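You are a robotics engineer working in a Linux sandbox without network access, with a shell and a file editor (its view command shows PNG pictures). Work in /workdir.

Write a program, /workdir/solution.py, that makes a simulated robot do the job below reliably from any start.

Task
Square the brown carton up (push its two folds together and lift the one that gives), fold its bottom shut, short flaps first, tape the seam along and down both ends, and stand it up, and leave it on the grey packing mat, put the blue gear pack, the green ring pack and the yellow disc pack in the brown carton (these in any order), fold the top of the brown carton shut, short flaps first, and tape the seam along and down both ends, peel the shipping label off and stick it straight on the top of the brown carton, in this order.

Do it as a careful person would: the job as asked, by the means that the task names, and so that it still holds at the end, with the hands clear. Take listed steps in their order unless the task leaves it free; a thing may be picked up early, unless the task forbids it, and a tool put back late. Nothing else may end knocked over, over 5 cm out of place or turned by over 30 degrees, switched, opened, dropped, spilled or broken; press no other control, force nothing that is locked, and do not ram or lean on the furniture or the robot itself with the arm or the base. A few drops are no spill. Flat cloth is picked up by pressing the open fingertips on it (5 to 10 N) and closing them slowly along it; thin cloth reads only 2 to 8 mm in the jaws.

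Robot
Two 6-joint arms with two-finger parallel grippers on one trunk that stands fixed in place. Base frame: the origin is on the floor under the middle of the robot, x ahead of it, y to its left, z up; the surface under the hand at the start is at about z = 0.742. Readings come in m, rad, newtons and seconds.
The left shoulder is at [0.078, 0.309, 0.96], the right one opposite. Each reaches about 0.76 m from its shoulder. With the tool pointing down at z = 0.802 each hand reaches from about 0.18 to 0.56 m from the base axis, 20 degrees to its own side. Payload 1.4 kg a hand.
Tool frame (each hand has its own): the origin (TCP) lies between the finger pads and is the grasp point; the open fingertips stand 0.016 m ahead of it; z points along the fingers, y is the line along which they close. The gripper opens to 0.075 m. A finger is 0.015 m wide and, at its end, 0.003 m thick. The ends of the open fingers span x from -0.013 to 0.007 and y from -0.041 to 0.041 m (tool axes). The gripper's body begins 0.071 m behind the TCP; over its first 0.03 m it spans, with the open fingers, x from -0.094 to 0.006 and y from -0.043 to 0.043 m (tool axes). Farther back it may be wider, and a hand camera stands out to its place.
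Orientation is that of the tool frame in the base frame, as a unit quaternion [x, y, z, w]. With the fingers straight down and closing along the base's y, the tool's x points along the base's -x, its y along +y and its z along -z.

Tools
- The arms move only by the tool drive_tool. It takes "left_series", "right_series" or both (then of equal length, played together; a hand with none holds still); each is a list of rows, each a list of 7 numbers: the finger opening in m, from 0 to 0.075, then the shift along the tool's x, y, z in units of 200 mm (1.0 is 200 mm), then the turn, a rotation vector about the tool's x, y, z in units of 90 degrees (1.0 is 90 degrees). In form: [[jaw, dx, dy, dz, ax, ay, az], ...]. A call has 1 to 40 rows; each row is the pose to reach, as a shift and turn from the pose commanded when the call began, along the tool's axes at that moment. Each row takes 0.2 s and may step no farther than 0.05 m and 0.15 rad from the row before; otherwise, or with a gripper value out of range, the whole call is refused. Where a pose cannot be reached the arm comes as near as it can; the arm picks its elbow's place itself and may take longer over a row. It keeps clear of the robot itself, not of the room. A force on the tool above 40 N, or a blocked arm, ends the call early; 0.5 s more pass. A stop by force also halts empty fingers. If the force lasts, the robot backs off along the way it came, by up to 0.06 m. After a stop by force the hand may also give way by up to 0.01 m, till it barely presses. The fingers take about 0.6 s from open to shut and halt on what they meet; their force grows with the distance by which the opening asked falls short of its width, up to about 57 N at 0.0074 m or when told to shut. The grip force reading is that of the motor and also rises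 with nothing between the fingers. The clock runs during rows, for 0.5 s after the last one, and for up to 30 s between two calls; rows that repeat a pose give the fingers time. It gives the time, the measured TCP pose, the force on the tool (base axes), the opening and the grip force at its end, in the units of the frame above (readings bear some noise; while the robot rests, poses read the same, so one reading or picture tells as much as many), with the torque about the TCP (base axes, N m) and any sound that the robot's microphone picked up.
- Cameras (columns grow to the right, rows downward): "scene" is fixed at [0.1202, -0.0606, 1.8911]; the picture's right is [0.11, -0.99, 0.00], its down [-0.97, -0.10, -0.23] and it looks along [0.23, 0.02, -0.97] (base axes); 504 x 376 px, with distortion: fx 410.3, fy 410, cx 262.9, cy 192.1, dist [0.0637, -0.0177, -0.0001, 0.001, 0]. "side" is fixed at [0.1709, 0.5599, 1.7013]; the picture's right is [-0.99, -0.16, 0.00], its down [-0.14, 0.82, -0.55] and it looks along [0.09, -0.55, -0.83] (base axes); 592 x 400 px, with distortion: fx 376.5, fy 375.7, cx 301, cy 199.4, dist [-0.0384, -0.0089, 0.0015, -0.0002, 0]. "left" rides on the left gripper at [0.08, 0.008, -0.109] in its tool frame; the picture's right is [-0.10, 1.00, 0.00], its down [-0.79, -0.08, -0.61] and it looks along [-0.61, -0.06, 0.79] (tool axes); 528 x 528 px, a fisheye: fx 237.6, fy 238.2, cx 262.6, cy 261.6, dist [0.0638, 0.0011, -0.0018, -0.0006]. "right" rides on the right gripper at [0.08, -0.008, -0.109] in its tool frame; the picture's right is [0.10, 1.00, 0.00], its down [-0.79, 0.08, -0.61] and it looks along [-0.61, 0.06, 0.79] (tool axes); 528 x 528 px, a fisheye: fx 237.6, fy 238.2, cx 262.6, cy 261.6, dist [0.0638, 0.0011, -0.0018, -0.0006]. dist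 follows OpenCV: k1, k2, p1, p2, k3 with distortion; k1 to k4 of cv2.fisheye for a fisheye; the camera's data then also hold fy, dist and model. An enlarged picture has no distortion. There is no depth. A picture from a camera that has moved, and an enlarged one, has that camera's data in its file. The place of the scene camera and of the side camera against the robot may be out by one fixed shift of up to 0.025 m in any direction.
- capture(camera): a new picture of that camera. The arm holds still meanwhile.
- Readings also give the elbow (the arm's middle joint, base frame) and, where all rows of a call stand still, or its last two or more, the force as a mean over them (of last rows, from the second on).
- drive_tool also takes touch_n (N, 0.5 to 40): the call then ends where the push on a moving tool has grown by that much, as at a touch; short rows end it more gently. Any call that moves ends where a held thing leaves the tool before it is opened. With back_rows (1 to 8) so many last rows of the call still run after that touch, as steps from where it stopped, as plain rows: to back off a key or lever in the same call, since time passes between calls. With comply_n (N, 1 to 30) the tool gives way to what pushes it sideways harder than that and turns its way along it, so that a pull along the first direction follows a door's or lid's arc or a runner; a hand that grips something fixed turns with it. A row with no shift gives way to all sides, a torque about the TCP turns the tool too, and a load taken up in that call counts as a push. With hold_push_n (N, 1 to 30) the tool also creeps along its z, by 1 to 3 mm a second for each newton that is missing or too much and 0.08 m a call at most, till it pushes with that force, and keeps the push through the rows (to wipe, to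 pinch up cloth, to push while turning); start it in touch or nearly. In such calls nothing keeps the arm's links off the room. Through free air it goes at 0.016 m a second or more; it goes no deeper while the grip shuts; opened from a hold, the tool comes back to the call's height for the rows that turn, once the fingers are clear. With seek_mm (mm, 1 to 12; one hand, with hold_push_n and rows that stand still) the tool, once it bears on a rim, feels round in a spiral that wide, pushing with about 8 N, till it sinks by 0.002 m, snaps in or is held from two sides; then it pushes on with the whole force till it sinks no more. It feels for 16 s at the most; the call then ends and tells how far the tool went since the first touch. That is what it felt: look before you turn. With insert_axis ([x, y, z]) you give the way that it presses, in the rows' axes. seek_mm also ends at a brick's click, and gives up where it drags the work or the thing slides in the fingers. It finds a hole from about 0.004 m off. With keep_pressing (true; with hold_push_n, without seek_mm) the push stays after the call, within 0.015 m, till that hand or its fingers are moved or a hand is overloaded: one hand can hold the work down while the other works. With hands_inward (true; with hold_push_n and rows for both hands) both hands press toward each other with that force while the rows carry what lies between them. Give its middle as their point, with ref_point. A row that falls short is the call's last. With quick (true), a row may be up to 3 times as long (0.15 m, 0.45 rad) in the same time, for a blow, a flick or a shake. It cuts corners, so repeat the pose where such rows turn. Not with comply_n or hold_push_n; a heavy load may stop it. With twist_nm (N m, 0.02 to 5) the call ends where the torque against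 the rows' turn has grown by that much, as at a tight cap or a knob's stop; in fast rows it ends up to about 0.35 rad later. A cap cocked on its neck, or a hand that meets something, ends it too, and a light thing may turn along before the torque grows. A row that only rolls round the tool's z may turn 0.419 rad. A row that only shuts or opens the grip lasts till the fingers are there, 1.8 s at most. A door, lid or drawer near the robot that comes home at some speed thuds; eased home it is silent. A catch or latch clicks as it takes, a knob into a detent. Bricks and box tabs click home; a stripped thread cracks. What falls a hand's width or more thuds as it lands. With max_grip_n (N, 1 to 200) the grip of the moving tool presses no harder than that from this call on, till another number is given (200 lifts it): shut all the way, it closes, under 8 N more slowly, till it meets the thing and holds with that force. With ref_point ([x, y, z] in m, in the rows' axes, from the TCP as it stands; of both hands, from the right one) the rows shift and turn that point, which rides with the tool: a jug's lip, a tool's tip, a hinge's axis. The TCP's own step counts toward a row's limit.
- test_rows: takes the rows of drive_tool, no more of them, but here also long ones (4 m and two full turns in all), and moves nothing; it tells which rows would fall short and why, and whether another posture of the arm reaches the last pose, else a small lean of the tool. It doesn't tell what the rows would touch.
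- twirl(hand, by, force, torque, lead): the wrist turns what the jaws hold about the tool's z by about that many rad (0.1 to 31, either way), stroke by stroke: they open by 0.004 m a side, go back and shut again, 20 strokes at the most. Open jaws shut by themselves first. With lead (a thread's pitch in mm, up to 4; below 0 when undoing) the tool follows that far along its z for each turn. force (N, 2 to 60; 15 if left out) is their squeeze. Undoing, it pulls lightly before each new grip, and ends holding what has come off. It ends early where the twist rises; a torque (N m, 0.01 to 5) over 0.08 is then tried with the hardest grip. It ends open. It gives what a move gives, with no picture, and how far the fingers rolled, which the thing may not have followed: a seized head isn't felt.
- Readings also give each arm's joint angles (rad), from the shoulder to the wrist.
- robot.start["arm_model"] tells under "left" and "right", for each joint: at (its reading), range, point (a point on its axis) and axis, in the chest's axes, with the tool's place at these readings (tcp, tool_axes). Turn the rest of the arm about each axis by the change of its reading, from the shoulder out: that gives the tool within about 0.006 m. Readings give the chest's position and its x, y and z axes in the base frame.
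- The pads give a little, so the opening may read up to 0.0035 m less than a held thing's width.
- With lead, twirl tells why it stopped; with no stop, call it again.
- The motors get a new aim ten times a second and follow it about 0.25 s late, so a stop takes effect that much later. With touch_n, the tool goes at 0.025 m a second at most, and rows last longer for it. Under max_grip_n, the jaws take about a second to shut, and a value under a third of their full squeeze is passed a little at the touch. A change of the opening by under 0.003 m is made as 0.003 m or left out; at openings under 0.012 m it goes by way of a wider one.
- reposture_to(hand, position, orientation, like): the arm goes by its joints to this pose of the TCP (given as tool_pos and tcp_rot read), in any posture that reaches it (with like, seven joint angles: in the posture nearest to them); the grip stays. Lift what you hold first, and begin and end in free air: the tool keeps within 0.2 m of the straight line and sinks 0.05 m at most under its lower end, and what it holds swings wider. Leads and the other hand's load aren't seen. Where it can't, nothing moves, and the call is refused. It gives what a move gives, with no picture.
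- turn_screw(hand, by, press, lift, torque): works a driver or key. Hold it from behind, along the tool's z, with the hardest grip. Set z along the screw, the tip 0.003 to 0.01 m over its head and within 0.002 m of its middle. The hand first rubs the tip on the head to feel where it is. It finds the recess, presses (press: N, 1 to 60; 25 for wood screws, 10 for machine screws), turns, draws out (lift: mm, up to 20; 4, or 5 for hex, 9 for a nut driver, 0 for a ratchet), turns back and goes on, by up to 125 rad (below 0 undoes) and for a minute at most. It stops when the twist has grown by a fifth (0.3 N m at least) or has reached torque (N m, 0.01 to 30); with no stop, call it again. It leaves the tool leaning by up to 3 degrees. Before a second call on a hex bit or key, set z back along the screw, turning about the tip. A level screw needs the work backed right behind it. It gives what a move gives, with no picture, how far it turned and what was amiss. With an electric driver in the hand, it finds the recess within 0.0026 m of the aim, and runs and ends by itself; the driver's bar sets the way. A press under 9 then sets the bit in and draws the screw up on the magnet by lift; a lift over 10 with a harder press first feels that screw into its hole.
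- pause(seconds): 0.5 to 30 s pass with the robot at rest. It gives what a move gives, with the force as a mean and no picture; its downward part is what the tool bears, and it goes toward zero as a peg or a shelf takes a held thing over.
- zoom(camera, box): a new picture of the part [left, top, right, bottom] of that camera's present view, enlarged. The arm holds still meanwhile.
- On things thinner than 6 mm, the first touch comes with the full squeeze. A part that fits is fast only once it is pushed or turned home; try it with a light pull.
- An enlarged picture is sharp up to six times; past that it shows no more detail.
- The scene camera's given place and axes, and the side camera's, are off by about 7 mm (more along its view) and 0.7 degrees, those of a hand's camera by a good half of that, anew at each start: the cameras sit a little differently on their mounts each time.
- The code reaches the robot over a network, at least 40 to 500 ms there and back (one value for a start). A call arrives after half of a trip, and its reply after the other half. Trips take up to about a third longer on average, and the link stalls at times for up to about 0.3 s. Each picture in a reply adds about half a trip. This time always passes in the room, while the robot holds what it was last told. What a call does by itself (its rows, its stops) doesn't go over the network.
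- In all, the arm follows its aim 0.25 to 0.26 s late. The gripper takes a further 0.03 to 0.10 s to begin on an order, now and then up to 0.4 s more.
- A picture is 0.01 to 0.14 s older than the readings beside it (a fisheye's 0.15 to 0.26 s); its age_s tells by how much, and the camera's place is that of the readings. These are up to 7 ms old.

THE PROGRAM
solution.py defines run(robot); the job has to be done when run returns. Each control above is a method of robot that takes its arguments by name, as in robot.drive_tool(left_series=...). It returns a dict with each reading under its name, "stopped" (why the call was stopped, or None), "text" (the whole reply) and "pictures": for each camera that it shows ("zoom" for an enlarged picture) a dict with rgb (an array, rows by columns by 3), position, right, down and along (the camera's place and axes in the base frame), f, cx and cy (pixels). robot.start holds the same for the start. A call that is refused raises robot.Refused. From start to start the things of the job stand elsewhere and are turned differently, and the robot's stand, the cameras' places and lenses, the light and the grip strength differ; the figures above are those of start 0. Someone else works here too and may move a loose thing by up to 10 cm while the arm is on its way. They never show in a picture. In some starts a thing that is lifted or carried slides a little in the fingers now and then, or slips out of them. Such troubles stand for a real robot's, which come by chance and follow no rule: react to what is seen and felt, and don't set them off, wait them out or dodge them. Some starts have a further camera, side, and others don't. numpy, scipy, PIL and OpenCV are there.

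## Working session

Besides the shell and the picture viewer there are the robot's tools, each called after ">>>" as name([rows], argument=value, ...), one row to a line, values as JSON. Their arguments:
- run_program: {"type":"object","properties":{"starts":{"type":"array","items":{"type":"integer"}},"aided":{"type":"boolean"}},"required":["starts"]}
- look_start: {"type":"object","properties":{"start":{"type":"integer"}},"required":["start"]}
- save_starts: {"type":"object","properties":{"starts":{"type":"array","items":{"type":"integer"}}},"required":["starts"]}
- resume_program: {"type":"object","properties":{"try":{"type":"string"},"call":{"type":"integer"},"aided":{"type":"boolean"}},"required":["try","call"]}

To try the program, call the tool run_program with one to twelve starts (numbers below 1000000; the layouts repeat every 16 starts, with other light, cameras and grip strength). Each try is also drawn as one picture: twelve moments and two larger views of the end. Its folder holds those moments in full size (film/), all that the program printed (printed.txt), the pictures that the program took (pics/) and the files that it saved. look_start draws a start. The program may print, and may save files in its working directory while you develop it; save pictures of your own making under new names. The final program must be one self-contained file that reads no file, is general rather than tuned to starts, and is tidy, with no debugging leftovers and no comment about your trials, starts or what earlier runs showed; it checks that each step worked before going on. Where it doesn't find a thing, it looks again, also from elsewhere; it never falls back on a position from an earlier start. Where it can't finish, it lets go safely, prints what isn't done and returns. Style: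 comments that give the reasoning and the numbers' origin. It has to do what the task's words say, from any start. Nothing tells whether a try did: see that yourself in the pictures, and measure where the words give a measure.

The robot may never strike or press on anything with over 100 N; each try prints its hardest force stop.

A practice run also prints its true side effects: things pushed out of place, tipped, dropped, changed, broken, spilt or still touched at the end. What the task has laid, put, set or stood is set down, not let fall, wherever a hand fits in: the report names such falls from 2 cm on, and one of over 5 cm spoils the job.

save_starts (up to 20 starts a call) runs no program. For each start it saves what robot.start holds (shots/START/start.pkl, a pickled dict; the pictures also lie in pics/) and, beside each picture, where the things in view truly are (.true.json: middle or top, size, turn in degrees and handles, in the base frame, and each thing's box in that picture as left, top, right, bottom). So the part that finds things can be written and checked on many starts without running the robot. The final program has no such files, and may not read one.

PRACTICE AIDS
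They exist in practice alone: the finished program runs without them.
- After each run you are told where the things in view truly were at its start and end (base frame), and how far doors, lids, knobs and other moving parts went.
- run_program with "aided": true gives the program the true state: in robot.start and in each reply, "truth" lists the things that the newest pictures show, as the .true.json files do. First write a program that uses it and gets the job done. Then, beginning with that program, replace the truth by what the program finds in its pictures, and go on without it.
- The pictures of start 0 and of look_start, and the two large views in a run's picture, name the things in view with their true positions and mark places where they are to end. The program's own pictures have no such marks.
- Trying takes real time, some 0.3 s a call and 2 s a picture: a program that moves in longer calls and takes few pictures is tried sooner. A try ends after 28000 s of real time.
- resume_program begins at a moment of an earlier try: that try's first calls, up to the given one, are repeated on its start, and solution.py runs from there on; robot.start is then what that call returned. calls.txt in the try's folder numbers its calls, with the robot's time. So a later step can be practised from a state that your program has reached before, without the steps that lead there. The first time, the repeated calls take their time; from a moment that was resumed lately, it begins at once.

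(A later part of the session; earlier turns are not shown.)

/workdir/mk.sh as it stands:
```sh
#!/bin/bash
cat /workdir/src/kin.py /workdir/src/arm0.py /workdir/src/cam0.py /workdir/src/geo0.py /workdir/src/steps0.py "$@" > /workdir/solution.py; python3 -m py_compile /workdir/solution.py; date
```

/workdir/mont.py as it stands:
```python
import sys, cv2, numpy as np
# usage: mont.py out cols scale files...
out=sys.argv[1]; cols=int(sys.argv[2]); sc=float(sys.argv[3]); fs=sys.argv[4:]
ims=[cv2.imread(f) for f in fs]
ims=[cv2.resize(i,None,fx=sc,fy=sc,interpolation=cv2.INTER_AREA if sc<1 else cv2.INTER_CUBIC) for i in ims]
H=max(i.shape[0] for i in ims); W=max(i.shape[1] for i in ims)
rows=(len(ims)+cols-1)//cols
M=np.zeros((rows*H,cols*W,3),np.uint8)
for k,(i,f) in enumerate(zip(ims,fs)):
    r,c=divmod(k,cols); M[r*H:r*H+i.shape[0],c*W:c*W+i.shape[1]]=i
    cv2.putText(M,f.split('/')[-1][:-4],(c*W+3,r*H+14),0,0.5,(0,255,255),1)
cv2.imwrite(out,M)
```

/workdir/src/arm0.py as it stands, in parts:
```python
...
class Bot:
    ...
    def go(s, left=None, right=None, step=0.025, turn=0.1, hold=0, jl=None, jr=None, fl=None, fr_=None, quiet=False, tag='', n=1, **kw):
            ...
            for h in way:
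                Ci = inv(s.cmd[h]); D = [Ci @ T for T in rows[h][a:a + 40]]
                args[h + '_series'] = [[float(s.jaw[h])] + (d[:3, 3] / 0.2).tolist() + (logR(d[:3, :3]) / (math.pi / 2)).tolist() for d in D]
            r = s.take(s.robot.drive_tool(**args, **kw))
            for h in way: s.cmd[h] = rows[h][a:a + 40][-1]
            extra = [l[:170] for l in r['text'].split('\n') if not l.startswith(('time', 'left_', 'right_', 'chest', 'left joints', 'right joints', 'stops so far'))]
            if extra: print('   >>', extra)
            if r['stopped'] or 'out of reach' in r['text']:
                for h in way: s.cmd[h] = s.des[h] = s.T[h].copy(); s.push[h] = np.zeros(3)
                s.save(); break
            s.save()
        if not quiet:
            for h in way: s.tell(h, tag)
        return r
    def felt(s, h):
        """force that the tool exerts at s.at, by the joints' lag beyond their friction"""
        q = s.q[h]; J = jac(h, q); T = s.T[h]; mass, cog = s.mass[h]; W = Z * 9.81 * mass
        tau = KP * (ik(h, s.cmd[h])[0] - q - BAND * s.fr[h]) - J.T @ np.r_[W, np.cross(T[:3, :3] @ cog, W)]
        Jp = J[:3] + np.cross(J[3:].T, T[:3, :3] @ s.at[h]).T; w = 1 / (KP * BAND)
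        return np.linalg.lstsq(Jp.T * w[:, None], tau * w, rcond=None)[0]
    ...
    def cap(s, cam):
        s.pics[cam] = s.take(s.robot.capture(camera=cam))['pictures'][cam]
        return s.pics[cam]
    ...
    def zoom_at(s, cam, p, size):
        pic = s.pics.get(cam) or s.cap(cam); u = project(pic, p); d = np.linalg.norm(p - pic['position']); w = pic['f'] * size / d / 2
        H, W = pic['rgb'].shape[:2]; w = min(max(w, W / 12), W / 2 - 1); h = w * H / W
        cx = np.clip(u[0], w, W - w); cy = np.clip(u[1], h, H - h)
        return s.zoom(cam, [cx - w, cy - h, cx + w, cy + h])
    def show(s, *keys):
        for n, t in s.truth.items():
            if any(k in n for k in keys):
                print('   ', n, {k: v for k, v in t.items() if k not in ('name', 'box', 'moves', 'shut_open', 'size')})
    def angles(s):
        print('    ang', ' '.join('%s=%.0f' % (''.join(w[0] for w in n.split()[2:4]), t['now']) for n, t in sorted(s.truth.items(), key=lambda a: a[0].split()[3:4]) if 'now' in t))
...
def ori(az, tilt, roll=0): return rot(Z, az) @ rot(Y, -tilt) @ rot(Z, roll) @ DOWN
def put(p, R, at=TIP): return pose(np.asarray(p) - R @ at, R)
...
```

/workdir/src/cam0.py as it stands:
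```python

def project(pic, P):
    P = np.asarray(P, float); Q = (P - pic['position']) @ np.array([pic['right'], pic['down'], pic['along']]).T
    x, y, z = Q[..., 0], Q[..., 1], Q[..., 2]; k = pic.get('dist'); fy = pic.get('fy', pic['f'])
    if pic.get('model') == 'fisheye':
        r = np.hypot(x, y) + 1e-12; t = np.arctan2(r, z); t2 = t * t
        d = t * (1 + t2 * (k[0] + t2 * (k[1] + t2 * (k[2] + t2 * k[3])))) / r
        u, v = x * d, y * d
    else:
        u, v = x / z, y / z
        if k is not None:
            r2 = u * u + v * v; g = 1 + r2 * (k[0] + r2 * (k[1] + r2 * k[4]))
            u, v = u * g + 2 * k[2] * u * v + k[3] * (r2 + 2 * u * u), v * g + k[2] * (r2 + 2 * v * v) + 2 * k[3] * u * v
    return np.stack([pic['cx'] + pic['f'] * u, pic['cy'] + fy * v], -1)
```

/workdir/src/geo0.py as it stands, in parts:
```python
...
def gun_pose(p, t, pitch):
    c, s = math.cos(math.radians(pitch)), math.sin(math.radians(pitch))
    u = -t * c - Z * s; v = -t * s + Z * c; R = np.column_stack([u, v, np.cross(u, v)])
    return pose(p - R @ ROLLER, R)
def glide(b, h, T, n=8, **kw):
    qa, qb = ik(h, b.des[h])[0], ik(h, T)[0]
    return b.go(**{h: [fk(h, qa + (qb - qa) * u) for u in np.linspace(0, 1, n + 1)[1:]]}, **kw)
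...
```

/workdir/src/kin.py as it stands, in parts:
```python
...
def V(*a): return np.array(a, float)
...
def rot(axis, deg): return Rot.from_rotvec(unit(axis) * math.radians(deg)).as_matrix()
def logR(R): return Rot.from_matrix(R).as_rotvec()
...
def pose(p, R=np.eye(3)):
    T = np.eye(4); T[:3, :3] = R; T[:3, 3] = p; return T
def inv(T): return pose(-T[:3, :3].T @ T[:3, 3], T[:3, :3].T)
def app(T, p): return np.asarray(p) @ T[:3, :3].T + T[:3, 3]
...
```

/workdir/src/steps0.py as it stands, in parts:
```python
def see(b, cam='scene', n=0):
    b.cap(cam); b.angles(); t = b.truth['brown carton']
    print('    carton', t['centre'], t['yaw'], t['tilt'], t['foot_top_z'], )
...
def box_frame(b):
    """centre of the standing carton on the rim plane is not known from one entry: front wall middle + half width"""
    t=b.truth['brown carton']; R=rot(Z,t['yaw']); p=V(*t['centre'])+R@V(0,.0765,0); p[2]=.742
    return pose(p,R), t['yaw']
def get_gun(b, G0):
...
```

>>> resume_program(try="044_start19", call=93, aided=true)

```text
start 19: the program ran to its end; ended at 229 s after 56 calls; force stops 0; side effects: pk carton back bottom is still touched; pk carton front bottom is still touched; pk gun is still touched; picture: runs/048_start19/film.png
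truly, at the start (base frame, m): brown carton middle [0.476, -0.088, 0.744], turned -76.0 degrees; grey packing mat top [0.485, -0.2, 0.742], turned -90.0 degrees; blue gear pack middle [0.498, 0.085, 0.754], turned -175.0 degrees; brown carton inside top [0.432, -0.099, 0.82], turned -76.0 degrees; green ring pack middle [0.328, 0.078, 0.755], turned 153.0 degrees; yellow disc pack middle [0.386, 0.29, 0.754], turned -104.0 degrees; shipping label middle [0.665, 0.059, 0.815], turned -75.0 degrees; brown carton left bottom flap middle [0.385, -0.074, 0.75], turned to 0.0 degrees (shut 90.0, open 0.0); brown carton front bottom flap middle [0.389, -0.109, 0.744], turned to 0.0 degrees (shut 90.0, open 0.0); brown carton left wall middle [0.467, -0.054, 0.75], turned to 2.0 degrees (shut 90.0, open 0.0); brown carton back bottom flap middle [0.425, -0.255, 0.753], turned to 0.0 degrees (shut 90.0, open 0.0); brown carton right bottom flap middle [0.437, -0.288, 0.746], turned to -0.0 degrees (shut 90.0, open 0.0); brown carton back wall middle [0.511, -0.234, 0.753], turned to 178.0 degrees (shut 90.0, open 0.0); brown carton left top flap middle [0.55, -0.034, 0.75], turned to 0.0 degrees (shut 90.0, open 0.0); brown carton front top flap middle [0.562, -0.067, 0.744], turned to 0.0 degrees (shut 90.0, open 0.0); brown carton right wall middle [0.519, -0.268, 0.746], turned to 2.0 degrees (shut 90.0, open 0.0)
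truly, at the end (base frame, m): brown carton middle [0.387, -0.163, 0.868], turned -77.0 degrees; blue gear pack middle [0.498, 0.085, 0.754], turned -175.0 degrees; brown carton inside top [0.462, -0.146, 0.913], turned -77.0 degrees; green ring pack middle [0.328, 0.078, 0.755], turned 153.0 degrees; yellow disc pack middle [0.386, 0.29, 0.754], turned -104.0 degrees; shipping label middle [0.665, 0.059, 0.815], turned -75.0 degrees; brown carton left bottom flap middle [0.445, -0.077, 0.911], turned to 95.6 degrees (shut 90.0, open 0.0); red tape gun middle [0.511, -0.401, 1.009], turned 101.0 degrees; brown carton back bottom flap middle [0.51, -0.141, 0.943], turned to 50.5 degrees (shut 90.0, open 0.0); brown carton left wall middle [0.438, -0.04, 0.868], turned to 87.4 degrees (shut 90.0, open 0.0); brown carton front bottom flap middle [0.423, -0.154, 0.928], turned to 76.5 degrees (shut 90.0, open 0.0); brown carton back wall middle [0.538, -0.135, 0.868], turned to 92.6 degrees (shut 90.0, open 0.0); brown carton right bottom flap middle [0.481, -0.22, 0.914], turned to 91.2 degrees (shut 90.0, open 0.0); brown carton left top flap middle [0.438, -0.04, 0.784], turned to 1.2 degrees (shut 90.0, open 0.0); brown carton back top flap middle [0.537, -0.135, 0.78], turned to 1.8 degrees (shut 90.0, open 0.0); brown carton right wall middle [0.488, -0.258, 0.868], turned to 87.4 degrees (shut 90.0, open 0.0)
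truly, parts that move: brown carton left bottom flap turns from 90 (shut) to 0 (open) degrees: 0 at the start, 0 to 106.7 on the way, 95.6 at the end; brown carton front bottom flap turns from 90 (shut) to 0 (open) degrees: 0 at the start, -1.4 to 87.3 on the way, 76.5 at the end; brown carton left wall turns from 90 (shut) to 0 (open) degrees: 2 at the start, 2 to 89.2 on the way, 87.4 at the end; brown carton back bottom flap turns from 90 (shut) to 0 (open) degrees: 0 at the start, -1.4 to 76.5 on the way, 50.5 at the end; brown carton right bottom flap turns from 90 (shut) to 0 (open) degrees: -0 at the start, -0 to 107.1 on the way, 91.2 at the end; brown carton back wall turns from 90 (shut) to 0 (open) degrees: 178 at the start, 90.8 to 178 on the way, 92.6 at the end; brown carton left top flap turns from 90 (shut) to 0 (open) degrees: 0 at the start, 0 to 1.3 on the way, 1.2 at the end; brown carton front top flap turns from 90 (shut) to 0 (open) degrees: 0 at the start, -1.7 to 7.9 on the way, 1.8 at the end
8
    carton [0.388, -0.159, 0.868] -78.0 90 [0.818, 0.919]
t155.0  l [0.425 -0.128 0.966] e [11 -2 5] [-2 -3 0] push [3 0 -8] F [-4 1 6] g0.0
    ang lb=96 fb=50 bb=-1 rb=91 lt=1 ft=3 rt=-0 bt=11 lw=89 bw=91 rw=89
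    carton [0.388, -0.163, 0.868] -77.0 90 [0.818, 0.919]
t157.7  l [0.418 -0.128 0.935] e [-5 -3 3] [-1 0 -1] push [1 -0 -9] F [1 -1 9] g0.0
    ang lb=96 fb=87 bb=-1 rb=91 lt=1 ft=4 rt=-0 bt=9 lw=89 bw=91 rw=89
    carton [0.385, -0.164, 0.868] -77.0 90 [0.818, 0.919]
    ang lb=96 fb=46 bb=-1 rb=91 lt=1 ft=2 rt=-0 bt=9 lw=88 bw=92 rw=88
    carton [0.388, -0.163, 0.868] -77.0 90 [0.818, 0.919]
t170.4  r [0.526 -0.149 0.990] e [3 1 4] [1 -1 0] push [-3 -1 -6] F [7 -0 7] g0.0
    ang lb=96 fb=46 bb=12 rb=91 lt=1 ft=2 rt=-0 bt=-1 lw=88 bw=92 rw=88
    carton [0.374, -0.166, 0.867] -77.0 90 [0.817, 0.918]
t173.3  r [0.492 -0.156 0.965] e [-4 1 4] [1 0 1] push [-3 0 -8] F [4 -0 8] g0.0
    ang lb=96 fb=46 bb=50 rb=91 lt=1 ft=7 rt=-0 bt=5 lw=88 bw=92 rw=88
    carton [0.38, -0.164, 0.868] -77.0 90 [0.817, 0.919]
t175.7  r [0.495 -0.157 0.938] e [6 2 4] [1 -2 1] push [-1 -0 -9] F [1 0 10] g0.0
    ang lb=96 fb=51 bb=76 rb=91 lt=1 ft=8 rt=-0 bt=5 lw=88 bw=92 rw=88
    carton [0.379, -0.164, 0.868] -77.0 90 [0.817, 0.918]
    ang lb=96 fb=45 bb=40 rb=91 lt=1 ft=8 rt=-0 bt=2 lw=87 bw=93 rw=87
    carton [0.388, -0.162, 0.868] -77.0 90 [0.818, 0.919]
    ang lb=96 fb=45 bb=40 rb=91 lt=1 ft=2 rt=-0 bt=2 lw=87 bw=93 rw=87
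    carton [0.388, -0.162, 0.868] -77.0 90 [0.818, 0.919]
t186.3  l [0.451 -0.068 0.941] e [6 -0 4] [0 -1 1] push [-1 1 -9] F [1 1 12] g75.0
    ang lb=96 fb=82 bb=73 rb=91 lt=1 ft=1 rt=-0 bt=3 lw=87 bw=93 rw=87
    carton [0.388, -0.162, 0.868] -77.0 90 [0.818, 0.919]
   >> ['stopped in row 3 (left hand): the arm was blocked (hand on something outside); the commanded pose is now the measured one']
t188.4  l [0.457 -0.072 0.948] e [0 0 0] [0 0 0] push [-2 4 4] F [1 2 5] g75.0
    ang lb=96 fb=80 bb=61 rb=91 lt=1 ft=2 rt=-0 bt=2 lw=87 bw=93 rw=87
    carton [0.388, -0.162, 0.868] -77.0 90 [0.818, 0.919]
t218.7  r [0.427 -0.568 0.755] e [0 11 -12] [1 1 -0] push [-2 -2 5] F [-1 -0 7] g21.8
t228.6  r [0.527 -0.387 1.055] e [6 1 -21] [2 2 -0] push [-4 -2 4] F [4 -2 -3] g21.8
    ang lb=96 fb=76 bb=50 rb=91 lt=1 ft=2 rt=-0 bt=2 lw=87 bw=93 rw=87
    carton [0.387, -0.163, 0.868] -77.0 90 [0.818, 0.919]
    red tape gun {'centre': [0.511, -0.401, 1.009], 'yaw': 101.0, 'tilt': 90, 'foot_top_z': [0.848, 1.17], 'handles': [[0.51, -0.398, 1.104]]}
```

```bash
cd /workdir
grep -n ' 18[5-9]\.' runs/048_start19/calls.txt; sed -i 's/for h in way: s.cmd\[h\] = s.des\[h\] = s.T\[h\].copy(); s.push\[h\] = np.zeros(3)/for h in SIDES: s.cmd[h] = s.des[h] = s.T[h].copy(); s.push[h] = np.zeros(3)/' src/arm0.py
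cat > exp/e32.py <<'E'

def run(robot):
    b = Bot(robot); b.cap('scene')
    C, yaw = box_frame(b); A, B = C[:3, 0], C[:3, 1]; P=lambda a,bb,z: app(C,V(a,bb,z)); b.mem['C']=C
    b.go(left=put(P(-.07,0,.181),ori(yaw,48,0),V(.006,0,.016)),jl=.035,n=3,hold=2); see(b)
    get_gun(b,pose(V(.469,-.541,.769),rot(Z,10))); Tg=b.mem['Tg']
    glide(b,'right',gun_pose(P(.17,0,.135),-A,95)@Tg,hold=1); see(b); b.show('gun'); b.cap('side'); b.cap('left')
    b.zoom_at('side',P(.11,0,.15),.3)
E
./mk.sh exp/e32.py
```

```text
130:130 186.3 s drive_tool
131:131 186.5 s capture
132:132 188.4 s drive_tool
133:133 188.7 s capture
134:134 189.0 s capture
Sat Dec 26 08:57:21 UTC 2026
```

>>> resume_program(try="048_start19", call=131, aided=true)

```text
start 19: the program ran to its end; ended at 230 s after 21 calls; force stops 0; side effects: pk carton back bottom is still touched; pk carton front bottom is still touched; pk gun is still touched; picture: runs/049_start19/film.png
truly, at the start (base frame, m): brown carton middle [0.476, -0.088, 0.744], turned -76.0 degrees; grey packing mat top [0.485, -0.2, 0.742], turned -90.0 degrees; blue gear pack middle [0.498, 0.085, 0.754], turned -175.0 degrees; brown carton inside top [0.432, -0.099, 0.82], turned -76.0 degrees; green ring pack middle [0.328, 0.078, 0.755], turned 153.0 degrees; yellow disc pack middle [0.386, 0.29, 0.754], turned -104.0 degrees; shipping label middle [0.665, 0.059, 0.815], turned -75.0 degrees; brown carton left bottom flap middle [0.385, -0.074, 0.75], turned to 0.0 degrees (shut 90.0, open 0.0); brown carton front bottom flap middle [0.389, -0.109, 0.744], turned to 0.0 degrees (shut 90.0, open 0.0); brown carton left wall middle [0.467, -0.054, 0.75], turned to 2.0 degrees (shut 90.0, open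 0.0); brown carton back bottom flap middle [0.425, -0.255, 0.753], turned to 0.0 degrees (shut 90.0, open 0.0); brown carton right bottom flap middle [0.437, -0.288, 0.746], turned to -0.0 degrees (shut 90.0, open 0.0); brown carton back wall middle [0.511, -0.234, 0.753], turned to 178.0 degrees (shut 90.0, open 0.0); brown carton left top flap middle [0.55, -0.034, 0.75], turned to 0.0 degrees (shut 90.0, open 0.0); brown carton front top flap middle [0.562, -0.067, 0.744], turned to 0.0 degrees (shut 90.0, open 0.0); brown carton right wall middle [0.519, -0.268, 0.746], turned to 2.0 degrees (shut 90.0, open 0.0)
truly, at the end (base frame, m): brown carton middle [0.385, -0.163, 0.868], turned -77.0 degrees; blue gear pack middle [0.498, 0.085, 0.754], turned -175.0 degrees; brown carton inside top [0.46, -0.146, 0.913], turned -77.0 degrees; green ring pack middle [0.328, 0.078, 0.755], turned 153.0 degrees; yellow disc pack middle [0.386, 0.29, 0.754], turned -104.0 degrees; shipping label middle [0.665, 0.059, 0.815], turned -75.0 degrees; brown carton left bottom flap middle [0.443, -0.077, 0.911], turned to 95.6 degrees (shut 90.0, open 0.0); brown carton left wall middle [0.436, -0.04, 0.868], turned to 87.4 degrees (shut 90.0, open 0.0); red tape gun middle [0.51, -0.371, 1.007], turned 103.0 degrees; brown carton back bottom flap middle [0.499, -0.144, 0.92], turned to 88.9 degrees (shut 90.0, open 0.0); brown carton front bottom flap middle [0.423, -0.154, 0.919], turned to 90.4 degrees (shut 90.0, open 0.0); brown carton back wall middle [0.536, -0.135, 0.868], turned to 92.6 degrees (shut 90.0, open 0.0); brown carton left top flap middle [0.436, -0.041, 0.783], turned to 1.2 degrees (shut 90.0, open 0.0); brown carton right bottom flap middle [0.479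, -0.221, 0.914], turned to 91.2 degrees (shut 90.0, open 0.0); brown carton back top flap middle [0.536, -0.135, 0.78], turned to 0.4 degrees (shut 90.0, open 0.0); brown carton front top flap middle [0.388, -0.163, 0.78], turned to 3.4 degrees (shut 90.0, open 0.0)
truly, parts that move: brown carton left bottom flap turns from 90 (shut) to 0 (open) degrees: 0 at the start, 0 to 106.7 on the way, 95.6 at the end; brown carton front bottom flap turns from 90 (shut) to 0 (open) degrees: 0 at the start, -1.4 to 90.4 on the way, 90.4 at the end; brown carton left wall turns from 90 (shut) to 0 (open) degrees: 2 at the start, 2 to 89.2 on the way, 87.4 at the end; brown carton back bottom flap turns from 90 (shut) to 0 (open) degrees: 0 at the start, -1.4 to 88.9 on the way, 88.9 at the end; brown carton right bottom flap turns from 90 (shut) to 0 (open) degrees: -0 at the start, -0 to 107.1 on the way, 91.2 at the end; brown carton back wall turns from 90 (shut) to 0 (open) degrees: 178 at the start, 90.8 to 178 on the way, 92.6 at the end; brown carton left top flap turns from 90 (shut) to 0 (open) degrees: 0 at the start, 0 to 1.3 on the way, 1.2 at the end; brown carton front top flap turns from 90 (shut) to 0 (open) degrees: 0 at the start, -1.7 to 7.9 on the way, 3.4 at the end
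resumed 186.5 0.0035327684822764006 /workdir/runs/048_start19/state.pkl 186.3
t188.8  l [0.456 -0.068 0.939] e [11 1 1] [0 -2 1] push [-1 0 -9] F [-1 0 9] g35.0
    ang lb=96 fb=88 bb=82 rb=91 lt=1 ft=4 rt=-0 bt=-0 lw=87 bw=93 rw=87
    carton [0.384, -0.163, 0.868] -77.0 90 [0.818, 0.919]
t218.9  r [0.431 -0.592 0.767] e [0 1 0] [-0 0 0] push [-0 -0 1] F [-1 1 3] g21.9
t228.8  r [0.515 -0.358 1.054] e [1 -0 -7] [0 2 0] push [0 0 1] F [3 -1 -3] g21.8
    ang lb=96 fb=90 bb=89 rb=91 lt=1 ft=3 rt=-0 bt=0 lw=87 bw=93 rw=87
    carton [0.385, -0.163, 0.868] -77.0 90 [0.818, 0.919]
    red tape gun {'centre': [0.51, -0.371, 1.007], 'yaw': 103.0, 'tilt': 90, 'foot_top_z': [0.847, 1.167], 'handles': [[0.509, -0.365, 1.102]]}
```

```bash
cd /workdir && d=$(ls -d runs/* | sort -V | tail -1); tail -1 $d/calls.txt; python3 mont.py tmp/a.png 3 0.9 $(ls $d/pics/*.png | tail -3)
```

```text
152 230.1 s zoom
```

View /workdir/tmp/a.png

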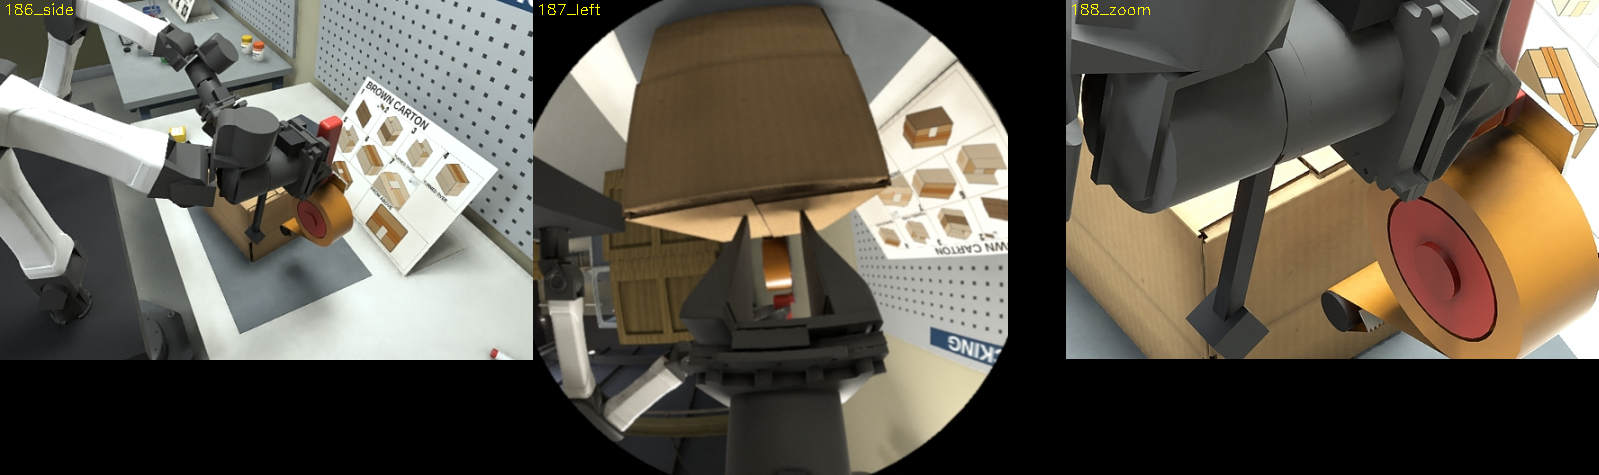

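```bash
cd /workdir
cat > exp/e33.py <<'E'

def run(robot):
    b = Bot(robot); b.cap('scene'); b.cap('side')
    C, yaw = box_frame(b); A, B = C[:3, 0], C[:3, 1]; P=lambda a,bb,z: app(C,V(a,bb,z)); Tg=b.mem['Tg']; b.mem['C']=C
    G=lambda a,z,ph: gun_pose(P(a,0,z),-A,ph)@Tg
    def look(a=.1,z=.16):
        print('   roller',app(inv(C),app(b.T['right'],b.at['right']))); b.zoom_at('side',P(a,0,z),.22); b.angles()
    b.go(right=G(.124,.127,100),step=.008,hold=1,quiet=True); b.go(fr_=-A*4,n=2,hold=2); look()
    b.go(right=G(.124,.165,100),step=.005,hold=1); look()
    b.go(right=[G(.124,.18,95),G(.119,.19,90),G(.11,.193,85),G(.095,.193,80)],fr_=[-A*3,-A*2-Z*3,-Z*5,-Z*6],step=.004,hold=1); look()
    b.go(right=G(.05,.193,65),step=.005,hold=1); look(); b.cap('left')
    b.go(right=G(.01,.193,60),step=.005,hold=1); look(); b.cap('left'); see(b)
E
./mk.sh exp/e33.py
```

```text
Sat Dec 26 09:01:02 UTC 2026
```

>>> resume_program(try="049_start19", call=152, aided=true)

```text
start 19: the program ran to its end; ended at 255 s after 16 calls; force stops 0; side effects: pk carton back bottom is still touched; pk carton front bottom is still touched; pk gun is still touched; picture: runs/050_start19/film.png
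truly, at the start (base frame, m): brown carton middle [0.476, -0.088, 0.744], turned -76.0 degrees; grey packing mat top [0.485, -0.2, 0.742], turned -90.0 degrees; blue gear pack middle [0.498, 0.085, 0.754], turned -175.0 degrees; brown carton inside top [0.432, -0.099, 0.82], turned -76.0 degrees; green ring pack middle [0.328, 0.078, 0.755], turned 153.0 degrees; yellow disc pack middle [0.386, 0.29, 0.754], turned -104.0 degrees; shipping label middle [0.665, 0.059, 0.815], turned -75.0 degrees; brown carton left bottom flap middle [0.385, -0.074, 0.75], turned to 0.0 degrees (shut 90.0, open 0.0); brown carton front bottom flap middle [0.389, -0.109, 0.744], turned to 0.0 degrees (shut 90.0, open 0.0); brown carton left wall middle [0.467, -0.054, 0.75], turned to 2.0 degrees (shut 90.0, open 0.0); brown carton back bottom flap middle [0.425, -0.255, 0.753], turned to 0.0 degrees (shut 90.0, open 0.0); brown carton right bottom flap middle [0.437, -0.288, 0.746], turned to -0.0 degrees (shut 90.0, open 0.0); brown carton back wall middle [0.511, -0.234, 0.753], turned to 178.0 degrees (shut 90.0, open 0.0); brown carton left top flap middle [0.55, -0.034, 0.75], turned to 0.0 degrees (shut 90.0, open 0.0); brown carton front top flap middle [0.562, -0.067, 0.744], turned to 0.0 degrees (shut 90.0, open 0.0); brown carton right wall middle [0.519, -0.268, 0.746], turned to 2.0 degrees (shut 90.0, open 0.0)
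truly, at the end (base frame, m): brown carton middle [0.382, -0.154, 0.874], turned -78.0 degrees; blue gear pack middle [0.498, 0.085, 0.754], turned -175.0 degrees; brown carton inside top [0.457, -0.135, 0.919], turned -78.0 degrees; green ring pack middle [0.328, 0.078, 0.755], turned 153.0 degrees; yellow disc pack middle [0.386, 0.29, 0.754], turned -104.0 degrees; shipping label middle [0.665, 0.059, 0.815], turned -75.0 degrees; brown carton left bottom flap middle [0.441, -0.066, 0.913], turned to 95.6 degrees (shut 90.0, open 0.0); red tape gun middle [0.438, -0.206, 1.052], turned -97.0 degrees; brown carton left wall middle [0.435, -0.031, 0.868], turned to 87.7 degrees (shut 90.0, open 0.0); brown carton back bottom flap middle [0.496, -0.133, 0.926], turned to 89.3 degrees (shut 90.0, open 0.0); brown carton front bottom flap middle [0.419, -0.143, 0.925], turned to 90.5 degrees (shut 90.0, open 0.0); brown carton back wall middle [0.534, -0.128, 0.875], turned to 92.3 degrees (shut 90.0, open 0.0); brown carton right bottom flap middle [0.474, -0.21, 0.925], turned to 91.4 degrees (shut 90.0, open 0.0); brown carton left top flap middle [0.436, -0.037, 0.783], turned to 1.1 degrees (shut 90.0, open 0.0); brown carton back top flap middle [0.534, -0.133, 0.786], turned to 0.9 degrees (shut 90.0, open 0.0); brown carton front top flap middle [0.385, -0.158, 0.786], turned to 2.5 degrees (shut 90.0, open 0.0)
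truly, parts that move: brown carton left bottom flap turns from 90 (shut) to 0 (open) degrees: 0 at the start, 0 to 95.6 on the way, 95.6 at the end; brown carton front bottom flap turns from 90 (shut) to 0 (open) degrees: 0 at the start, 0 to 90.5 on the way, 90.5 at the end; brown carton left wall turns from 90 (shut) to 0 (open) degrees: 2 at the start, 2 to 87.7 on the way, 87.7 at the end; brown carton back bottom flap turns from 90 (shut) to 0 (open) degrees: 0 at the start, 0 to 89.3 on the way, 89.3 at the end; brown carton right bottom flap turns from 90 (shut) to 0 (open) degrees: -0 at the start, -0 to 91.4 on the way, 91.4 at the end; brown carton back wall turns from 90 (shut) to 0 (open) degrees: 178 at the start, 92.3 to 178 on the way, 92.3 at the end; brown carton left top flap turns from 90 (shut) to 0 (open) degrees: 0 at the start, 0 to 1.2 on the way, 1.1 at the end; brown carton front top flap turns from 90 (shut) to 0 (open) degrees: 0 at the start, 0 to 4.3 on the way, 2.5 at the end
resumed 230.1 0.017079531177529902 /workdir/runs/049_start19/state.pkl 228.8
t234.4  r [0.504 -0.333 1.042] e [0 -3 -6] [-1 1 -1] push [-1 4 1] F [4 -5 -4] g21.8
   roller [ 0.1281 -0.0028  0.1209]
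    ang lb=96 fb=90 bb=89 rb=91 lt=1 ft=3 rt=-0 bt=1 lw=87 bw=93 rw=87
   >> ['heard: rip, rip']
t237.3  r [0.505 -0.332 1.072] e [1 -2 -14] [0 2 -1] push [-3 3 3] F [2 -4 -6] g21.8
   roller [ 0.124  -0.0041  0.1518]
    ang lb=96 fb=90 bb=89 rb=91 lt=1 ft=3 rt=-0 bt=1 lw=87 bw=93 rw=87
t244.4  r [0.477 -0.260 1.075] e [-6 -22 -50] [-6 9 -3] push [-1 3 0] F [4 -3 -3] g21.8
   roller [ 0.1272 -0.0441  0.1465]
    ang lb=96 fb=90 bb=89 rb=91 lt=1 ft=3 rt=-0 bt=1 lw=87 bw=93 rw=87
t249.5  r [0.457 -0.192 1.072] e [-5 -46 -47] [-12 8 -8] push [-3 8 1] F [-0 -10 -4] g21.8
   roller [ 0.1223 -0.0563  0.1615]
    ang lb=96 fb=90 bb=89 rb=91 lt=1 ft=3 rt=-0 bt=1 lw=88 bw=92 rw=87
t253.5  r [0.446 -0.154 1.071] e [-3 -62 -44] [-18 7 -10] push [-5 11 0] F [0 -14 -2] g21.8
   roller [ 0.1108 -0.0648  0.1779]
    ang lb=96 fb=90 bb=89 rb=91 lt=1 ft=3 rt=-0 bt=1 lw=88 bw=92 rw=87
    ang lb=96 fb=90 bb=89 rb=91 lt=1 ft=2 rt=-0 bt=1 lw=88 bw=92 rw=87
    carton [0.382, -0.154, 0.874] -78.0 90 [0.817, 0.931]
```

```bash
cd /workdir && d=$(ls -d runs/* | sort -V | tail -1); tail -1 $d/calls.txt; python3 mont.py tmp/a.png 3 0.8 $(ls $d/pics/*zoom.png | tail -5) $(ls $d/pics/*left.png | tail -1)
```

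```text
168 254.4 s capture
```

View /workdir/tmp/a.png

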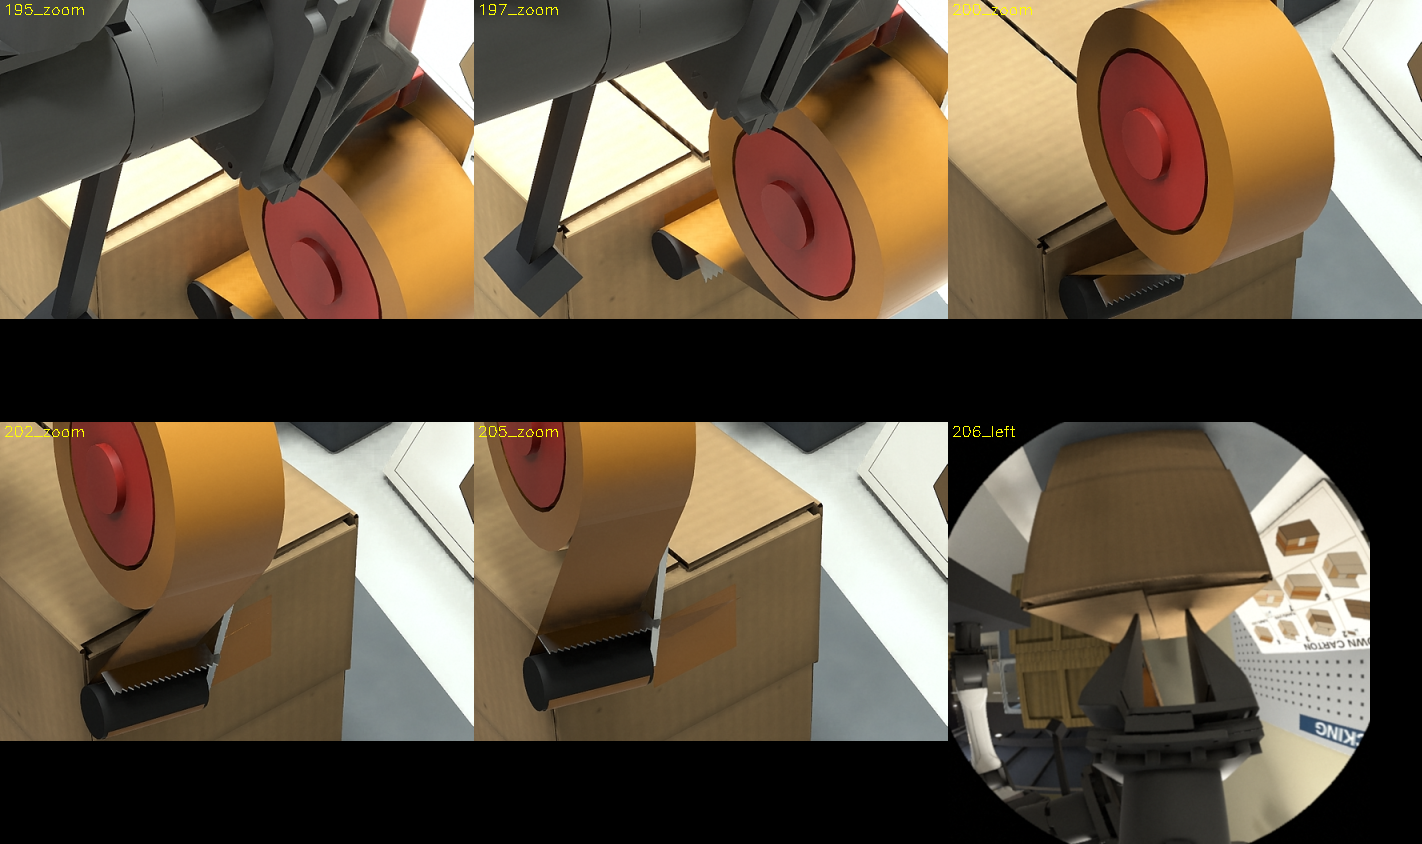

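```bash
cd /workdir
cat >> src/steps0.py <<'E'
def roll(b, a, z, ph, nd, N, k=(1,1), n=3, say=True):
    """roller to (a,z) in the box frame; nd: surface normal's angle from +a toward up; N push"""
    C=b.mem['C']; A,B=C[:3,0],C[:3,1]; nn=A*math.cos(math.radians(nd))+Z*math.sin(math.radians(nd)); t=np.cross(nn,B)
    D=b.mem.setdefault('D',np.zeros(3)); p=app(C,V(a,0,z))
    r=b.go(right=gun_pose(p,-A,ph)@b.mem['Tg'],fr_=D-nn*N+t*b.mem.get('pull',0),n=n,step=.008,quiet=True)
    e=app(b.T['right'],b.at['right'])-p; q=app(inv(C),p+e)
    D-=110*(k[0]*t*(e@t)+k[1]*B*(e@B))+(110*nn*(e@nn) if N==0 else 0)
    er=np.degrees(logR(b.T['right'][:3,:3]@b.des['right'][:3,:3].T))@C[:3,:3]
    if say: print('  roll %.0f %.0f p%.0f ->'%(a*1e3,z*1e3,ph),(q*1e3).round(),'rot',er.round(),'D',(D@C[:3,:3]).round(1),'felt',(b.felt('right')@C[:3,:3]).round())
    return q
E
cat > exp/e34.py <<'E'

def run(robot):
    b = Bot(robot); b.cap('scene'); b.cap('side')
    C, yaw = box_frame(b); A, B = C[:3, 0], C[:3, 1]; P=lambda a,bb,z: app(C,V(a,bb,z)); Tg=b.mem['Tg']; b.mem['C']=C
    def look(a=.1,z=.16): b.zoom_at('side',P(a,0,z),.25); b.angles()
    for i in range(3): roll(b,.14,.125,100,0,0)
    roll(b,.126,.125,100,0,3); b.mem['pull']=2
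    for z in (.14,.155,.17,.18): q=roll(b,.124,z,100,0,3)
    look()
    roll(b,.120,.189,97,30,3); roll(b,.112,.193,92,60,3); roll(b,.10,.193,85,90,4); look()
    for a,ph in ((.085,78),(.07,70),(.05,65),(.03,60),(.01,60)): roll(b,a,.193,ph,90,6)
    look(.06); b.cap('left'); see(b)
E
./mk.sh exp/e34.py
```

```text
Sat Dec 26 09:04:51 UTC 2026
```

>>> resume_program(try="049_start19", call=152, aided=true)

```text
start 19: the program ran to its end; ended at 257 s after 23 calls; force stops 0; side effects: pk carton front bottom is still touched; pk gun is still touched; picture: runs/051_start19/film.png
truly, at the start (base frame, m): brown carton middle [0.476, -0.088, 0.744], turned -76.0 degrees; grey packing mat top [0.485, -0.2, 0.742], turned -90.0 degrees; blue gear pack middle [0.498, 0.085, 0.754], turned -175.0 degrees; brown carton inside top [0.432, -0.099, 0.82], turned -76.0 degrees; green ring pack middle [0.328, 0.078, 0.755], turned 153.0 degrees; yellow disc pack middle [0.386, 0.29, 0.754], turned -104.0 degrees; shipping label middle [0.665, 0.059, 0.815], turned -75.0 degrees; brown carton left bottom flap middle [0.385, -0.074, 0.75], turned to 0.0 degrees (shut 90.0, open 0.0); brown carton front bottom flap middle [0.389, -0.109, 0.744], turned to 0.0 degrees (shut 90.0, open 0.0); brown carton left wall middle [0.467, -0.054, 0.75], turned to 2.0 degrees (shut 90.0, open 0.0); brown carton back bottom flap middle [0.425, -0.255, 0.753], turned to 0.0 degrees (shut 90.0, open 0.0); brown carton right bottom flap middle [0.437, -0.288, 0.746], turned to -0.0 degrees (shut 90.0, open 0.0); brown carton back wall middle [0.511, -0.234, 0.753], turned to 178.0 degrees (shut 90.0, open 0.0); brown carton left top flap middle [0.55, -0.034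, 0.75], turned to 0.0 degrees (shut 90.0, open 0.0); brown carton front top flap middle [0.562, -0.067, 0.744], turned to 0.0 degrees (shut 90.0, open 0.0); brown carton right wall middle [0.519, -0.268, 0.746], turned to 2.0 degrees (shut 90.0, open 0.0)
truly, at the end (base frame, m): brown carton middle [0.389, -0.162, 0.868], turned -77.0 degrees; blue gear pack middle [0.498, 0.085, 0.754], turned -175.0 degrees; brown carton inside top [0.464, -0.145, 0.913], turned -77.0 degrees; green ring pack middle [0.328, 0.078, 0.755], turned 153.0 degrees; yellow disc pack middle [0.386, 0.29, 0.754], turned -104.0 degrees; shipping label middle [0.665, 0.059, 0.815], turned -75.0 degrees; brown carton left bottom flap middle [0.447, -0.076, 0.911], turned to 95.6 degrees (shut 90.0, open 0.0); brown carton left wall middle [0.44, -0.039, 0.868], turned to 87.4 degrees (shut 90.0, open 0.0); red tape gun middle [0.456, -0.13, 1.081], turned -74.0 degrees; brown carton front bottom flap middle [0.426, -0.154, 0.919], turned to 90.5 degrees (shut 90.0, open 0.0); brown carton back bottom flap middle [0.503, -0.143, 0.919], turned to 90.0 degrees (shut 90.0, open 0.0); brown carton back wall middle [0.54, -0.134, 0.868], turned to 92.6 degrees (shut 90.0, open 0.0); brown carton left top flap middle [0.44, -0.04, 0.783], turned to 1.1 degrees (shut 90.0, open 0.0); brown carton right bottom flap middle [0.483, -0.22, 0.914], turned to 91.4 degrees (shut 90.0, open 0.0); brown carton back top flap middle [0.538, -0.135, 0.78], turned to 3.2 degrees (shut 90.0, open 0.0); brown carton front top flap middle [0.389, -0.162, 0.78], turned to 0.4 degrees (shut 90.0, open 0.0)
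truly, parts that move: brown carton left bottom flap turns from 90 (shut) to 0 (open) degrees: 0 at the start, 0 to 95.6 on the way, 95.6 at the end; brown carton front bottom flap turns from 90 (shut) to 0 (open) degrees: 0 at the start, 0 to 90.5 on the way, 90.5 at the end; brown carton left wall turns from 90 (shut) to 0 (open) degrees: 2 at the start, 2 to 87.4 on the way, 87.4 at the end; brown carton back bottom flap turns from 90 (shut) to 0 (open) degrees: 0 at the start, 0 to 90.3 on the way, 90 at the end; brown carton right bottom flap turns from 90 (shut) to 0 (open) degrees: -0 at the start, -0 to 91.4 on the way, 91.4 at the end; brown carton back wall turns from 90 (shut) to 0 (open) degrees: 178 at the start, 92.6 to 178 on the way, 92.6 at the end; brown carton left top flap turns from 90 (shut) to 0 (open) degrees: 0 at the start, 0 to 1.2 on the way, 1.1 at the end; brown carton front top flap turns from 90 (shut) to 0 (open) degrees: 0 at the start, -0.2 to 3.4 on the way, 0.4 at the end
resumed 230.1 0.017079531177529902 /workdir/runs/049_start19/state.pkl 228.8
  roll 140 125 p100 -> [138.  -6. 117.] rot [-2.  1.  0.] D [0.3 0.7 0.9] felt [0. 0. 1.]
  roll 140 125 p100 -> [140.   3. 126.] rot [ 0. -0.  0.] D [0.3 0.3 0.8] felt [ 1. -0.  1.]
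  roll 140 125 p100 -> [139.   5. 127.] rot [ 1. -0.  0.] D [ 0.4 -0.2  0.6] felt [ 1. -2.  2.]
  roll 126 125 p100 -> [130.   5. 126.] rot [ 0. -0. -1.] D [ 0.4 -0.7  0.5] felt [-3. -1.  1.]
  roll 124 140 p100 -> [129.   5. 143.] rot [ 1. -0. -1.] D [ 0.4 -1.2  0.2] felt [-3. -2.  3.]
  roll 124 155 p100 -> [127.   3. 154.] rot [ 0.  0. -1.] D [ 0.4 -1.5  0.3] felt [-3. -3.  3.]
  roll 124 170 p100 -> [126.   2. 167.] rot [-0.  0. -1.] D [ 0.4 -1.7  0.6] felt [-3. -3.  3.]
  roll 124 180 p100 -> [126.   1. 180.] rot [-0.  0. -1.] D [ 0.4 -1.9  0.6] felt [-3. -2.  3.]
    ang lb=96 fb=90 bb=89 rb=91 lt=1 ft=3 rt=-0 bt=1 lw=87 bw=93 rw=87
  roll 120 189 p97 -> [ 75. -15. 188.] rot [-2.  7.  4.] D [ 1.6 -0.2 -1.5] felt [ 1. -1. -0.]
  roll 112 193 p92 -> [ 77. -15. 187.] rot [-3.  5.  3.] D [ 4.1  1.4 -3. ] felt [ 1.  1. -4.]
   >> ['heard: rip']
  roll 100 193 p85 -> [108.  -6. 186.] rot [-2. -1. -1.] D [ 3.2  2.1 -3. ] felt [ 1.  2. -7.]
    ang lb=96 fb=90 bb=90 rb=91 lt=1 ft=-0 rt=-0 bt=4 lw=87 bw=93 rw=87
  roll 85 193 p78 -> [101.  -3. 187.] rot [-1. -2. -1.] D [ 1.4  2.4 -3. ] felt [-0.  1. -7.]
   >> ['heard: rip']
  roll 70 193 p70 -> [ 64.   6. 187.] rot [0. 1. 1.] D [ 2.1  1.7 -3. ] felt [-1. -3. -4.]
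   >> ['heard: rip']
  roll 50 193 p65 -> [ 48.   3. 189.] rot [-0.  0.  0.] D [ 2.3  1.3 -3. ] felt [-1. -1. -6.]
   >> ['heard: rip']
  roll 30 193 p60 -> [ 38.   1. 190.] rot [-1. -1. -0.] D [ 1.4  1.2 -3. ] felt [-2. -3. -5.]
   >> ['heard: rip']
  roll 10 193 p60 -> [ 10.   3. 190.] rot [-0.  0.  0.] D [ 1.4  0.9 -3. ] felt [-2. -2. -6.]
    ang lb=96 fb=90 bb=90 rb=91 lt=1 ft=0 rt=-0 bt=3 lw=87 bw=93 rw=87
    ang lb=96 fb=90 bb=90 rb=91 lt=1 ft=0 rt=-0 bt=3 lw=87 bw=93 rw=87
    carton [0.389, -0.162, 0.868] -77.0 90 [0.818, 0.919]
```

```bash
cd /workdir && d=$(ls -d runs/* | sort -V | tail -1); tail -1 $d/calls.txt; python3 mont.py tmp/a.png 2 0.9 $(ls $d/pics/*zoom.png | tail -3) $(ls $d/pics/*left.png | tail -1)
```

```text
175 256.4 s capture
```

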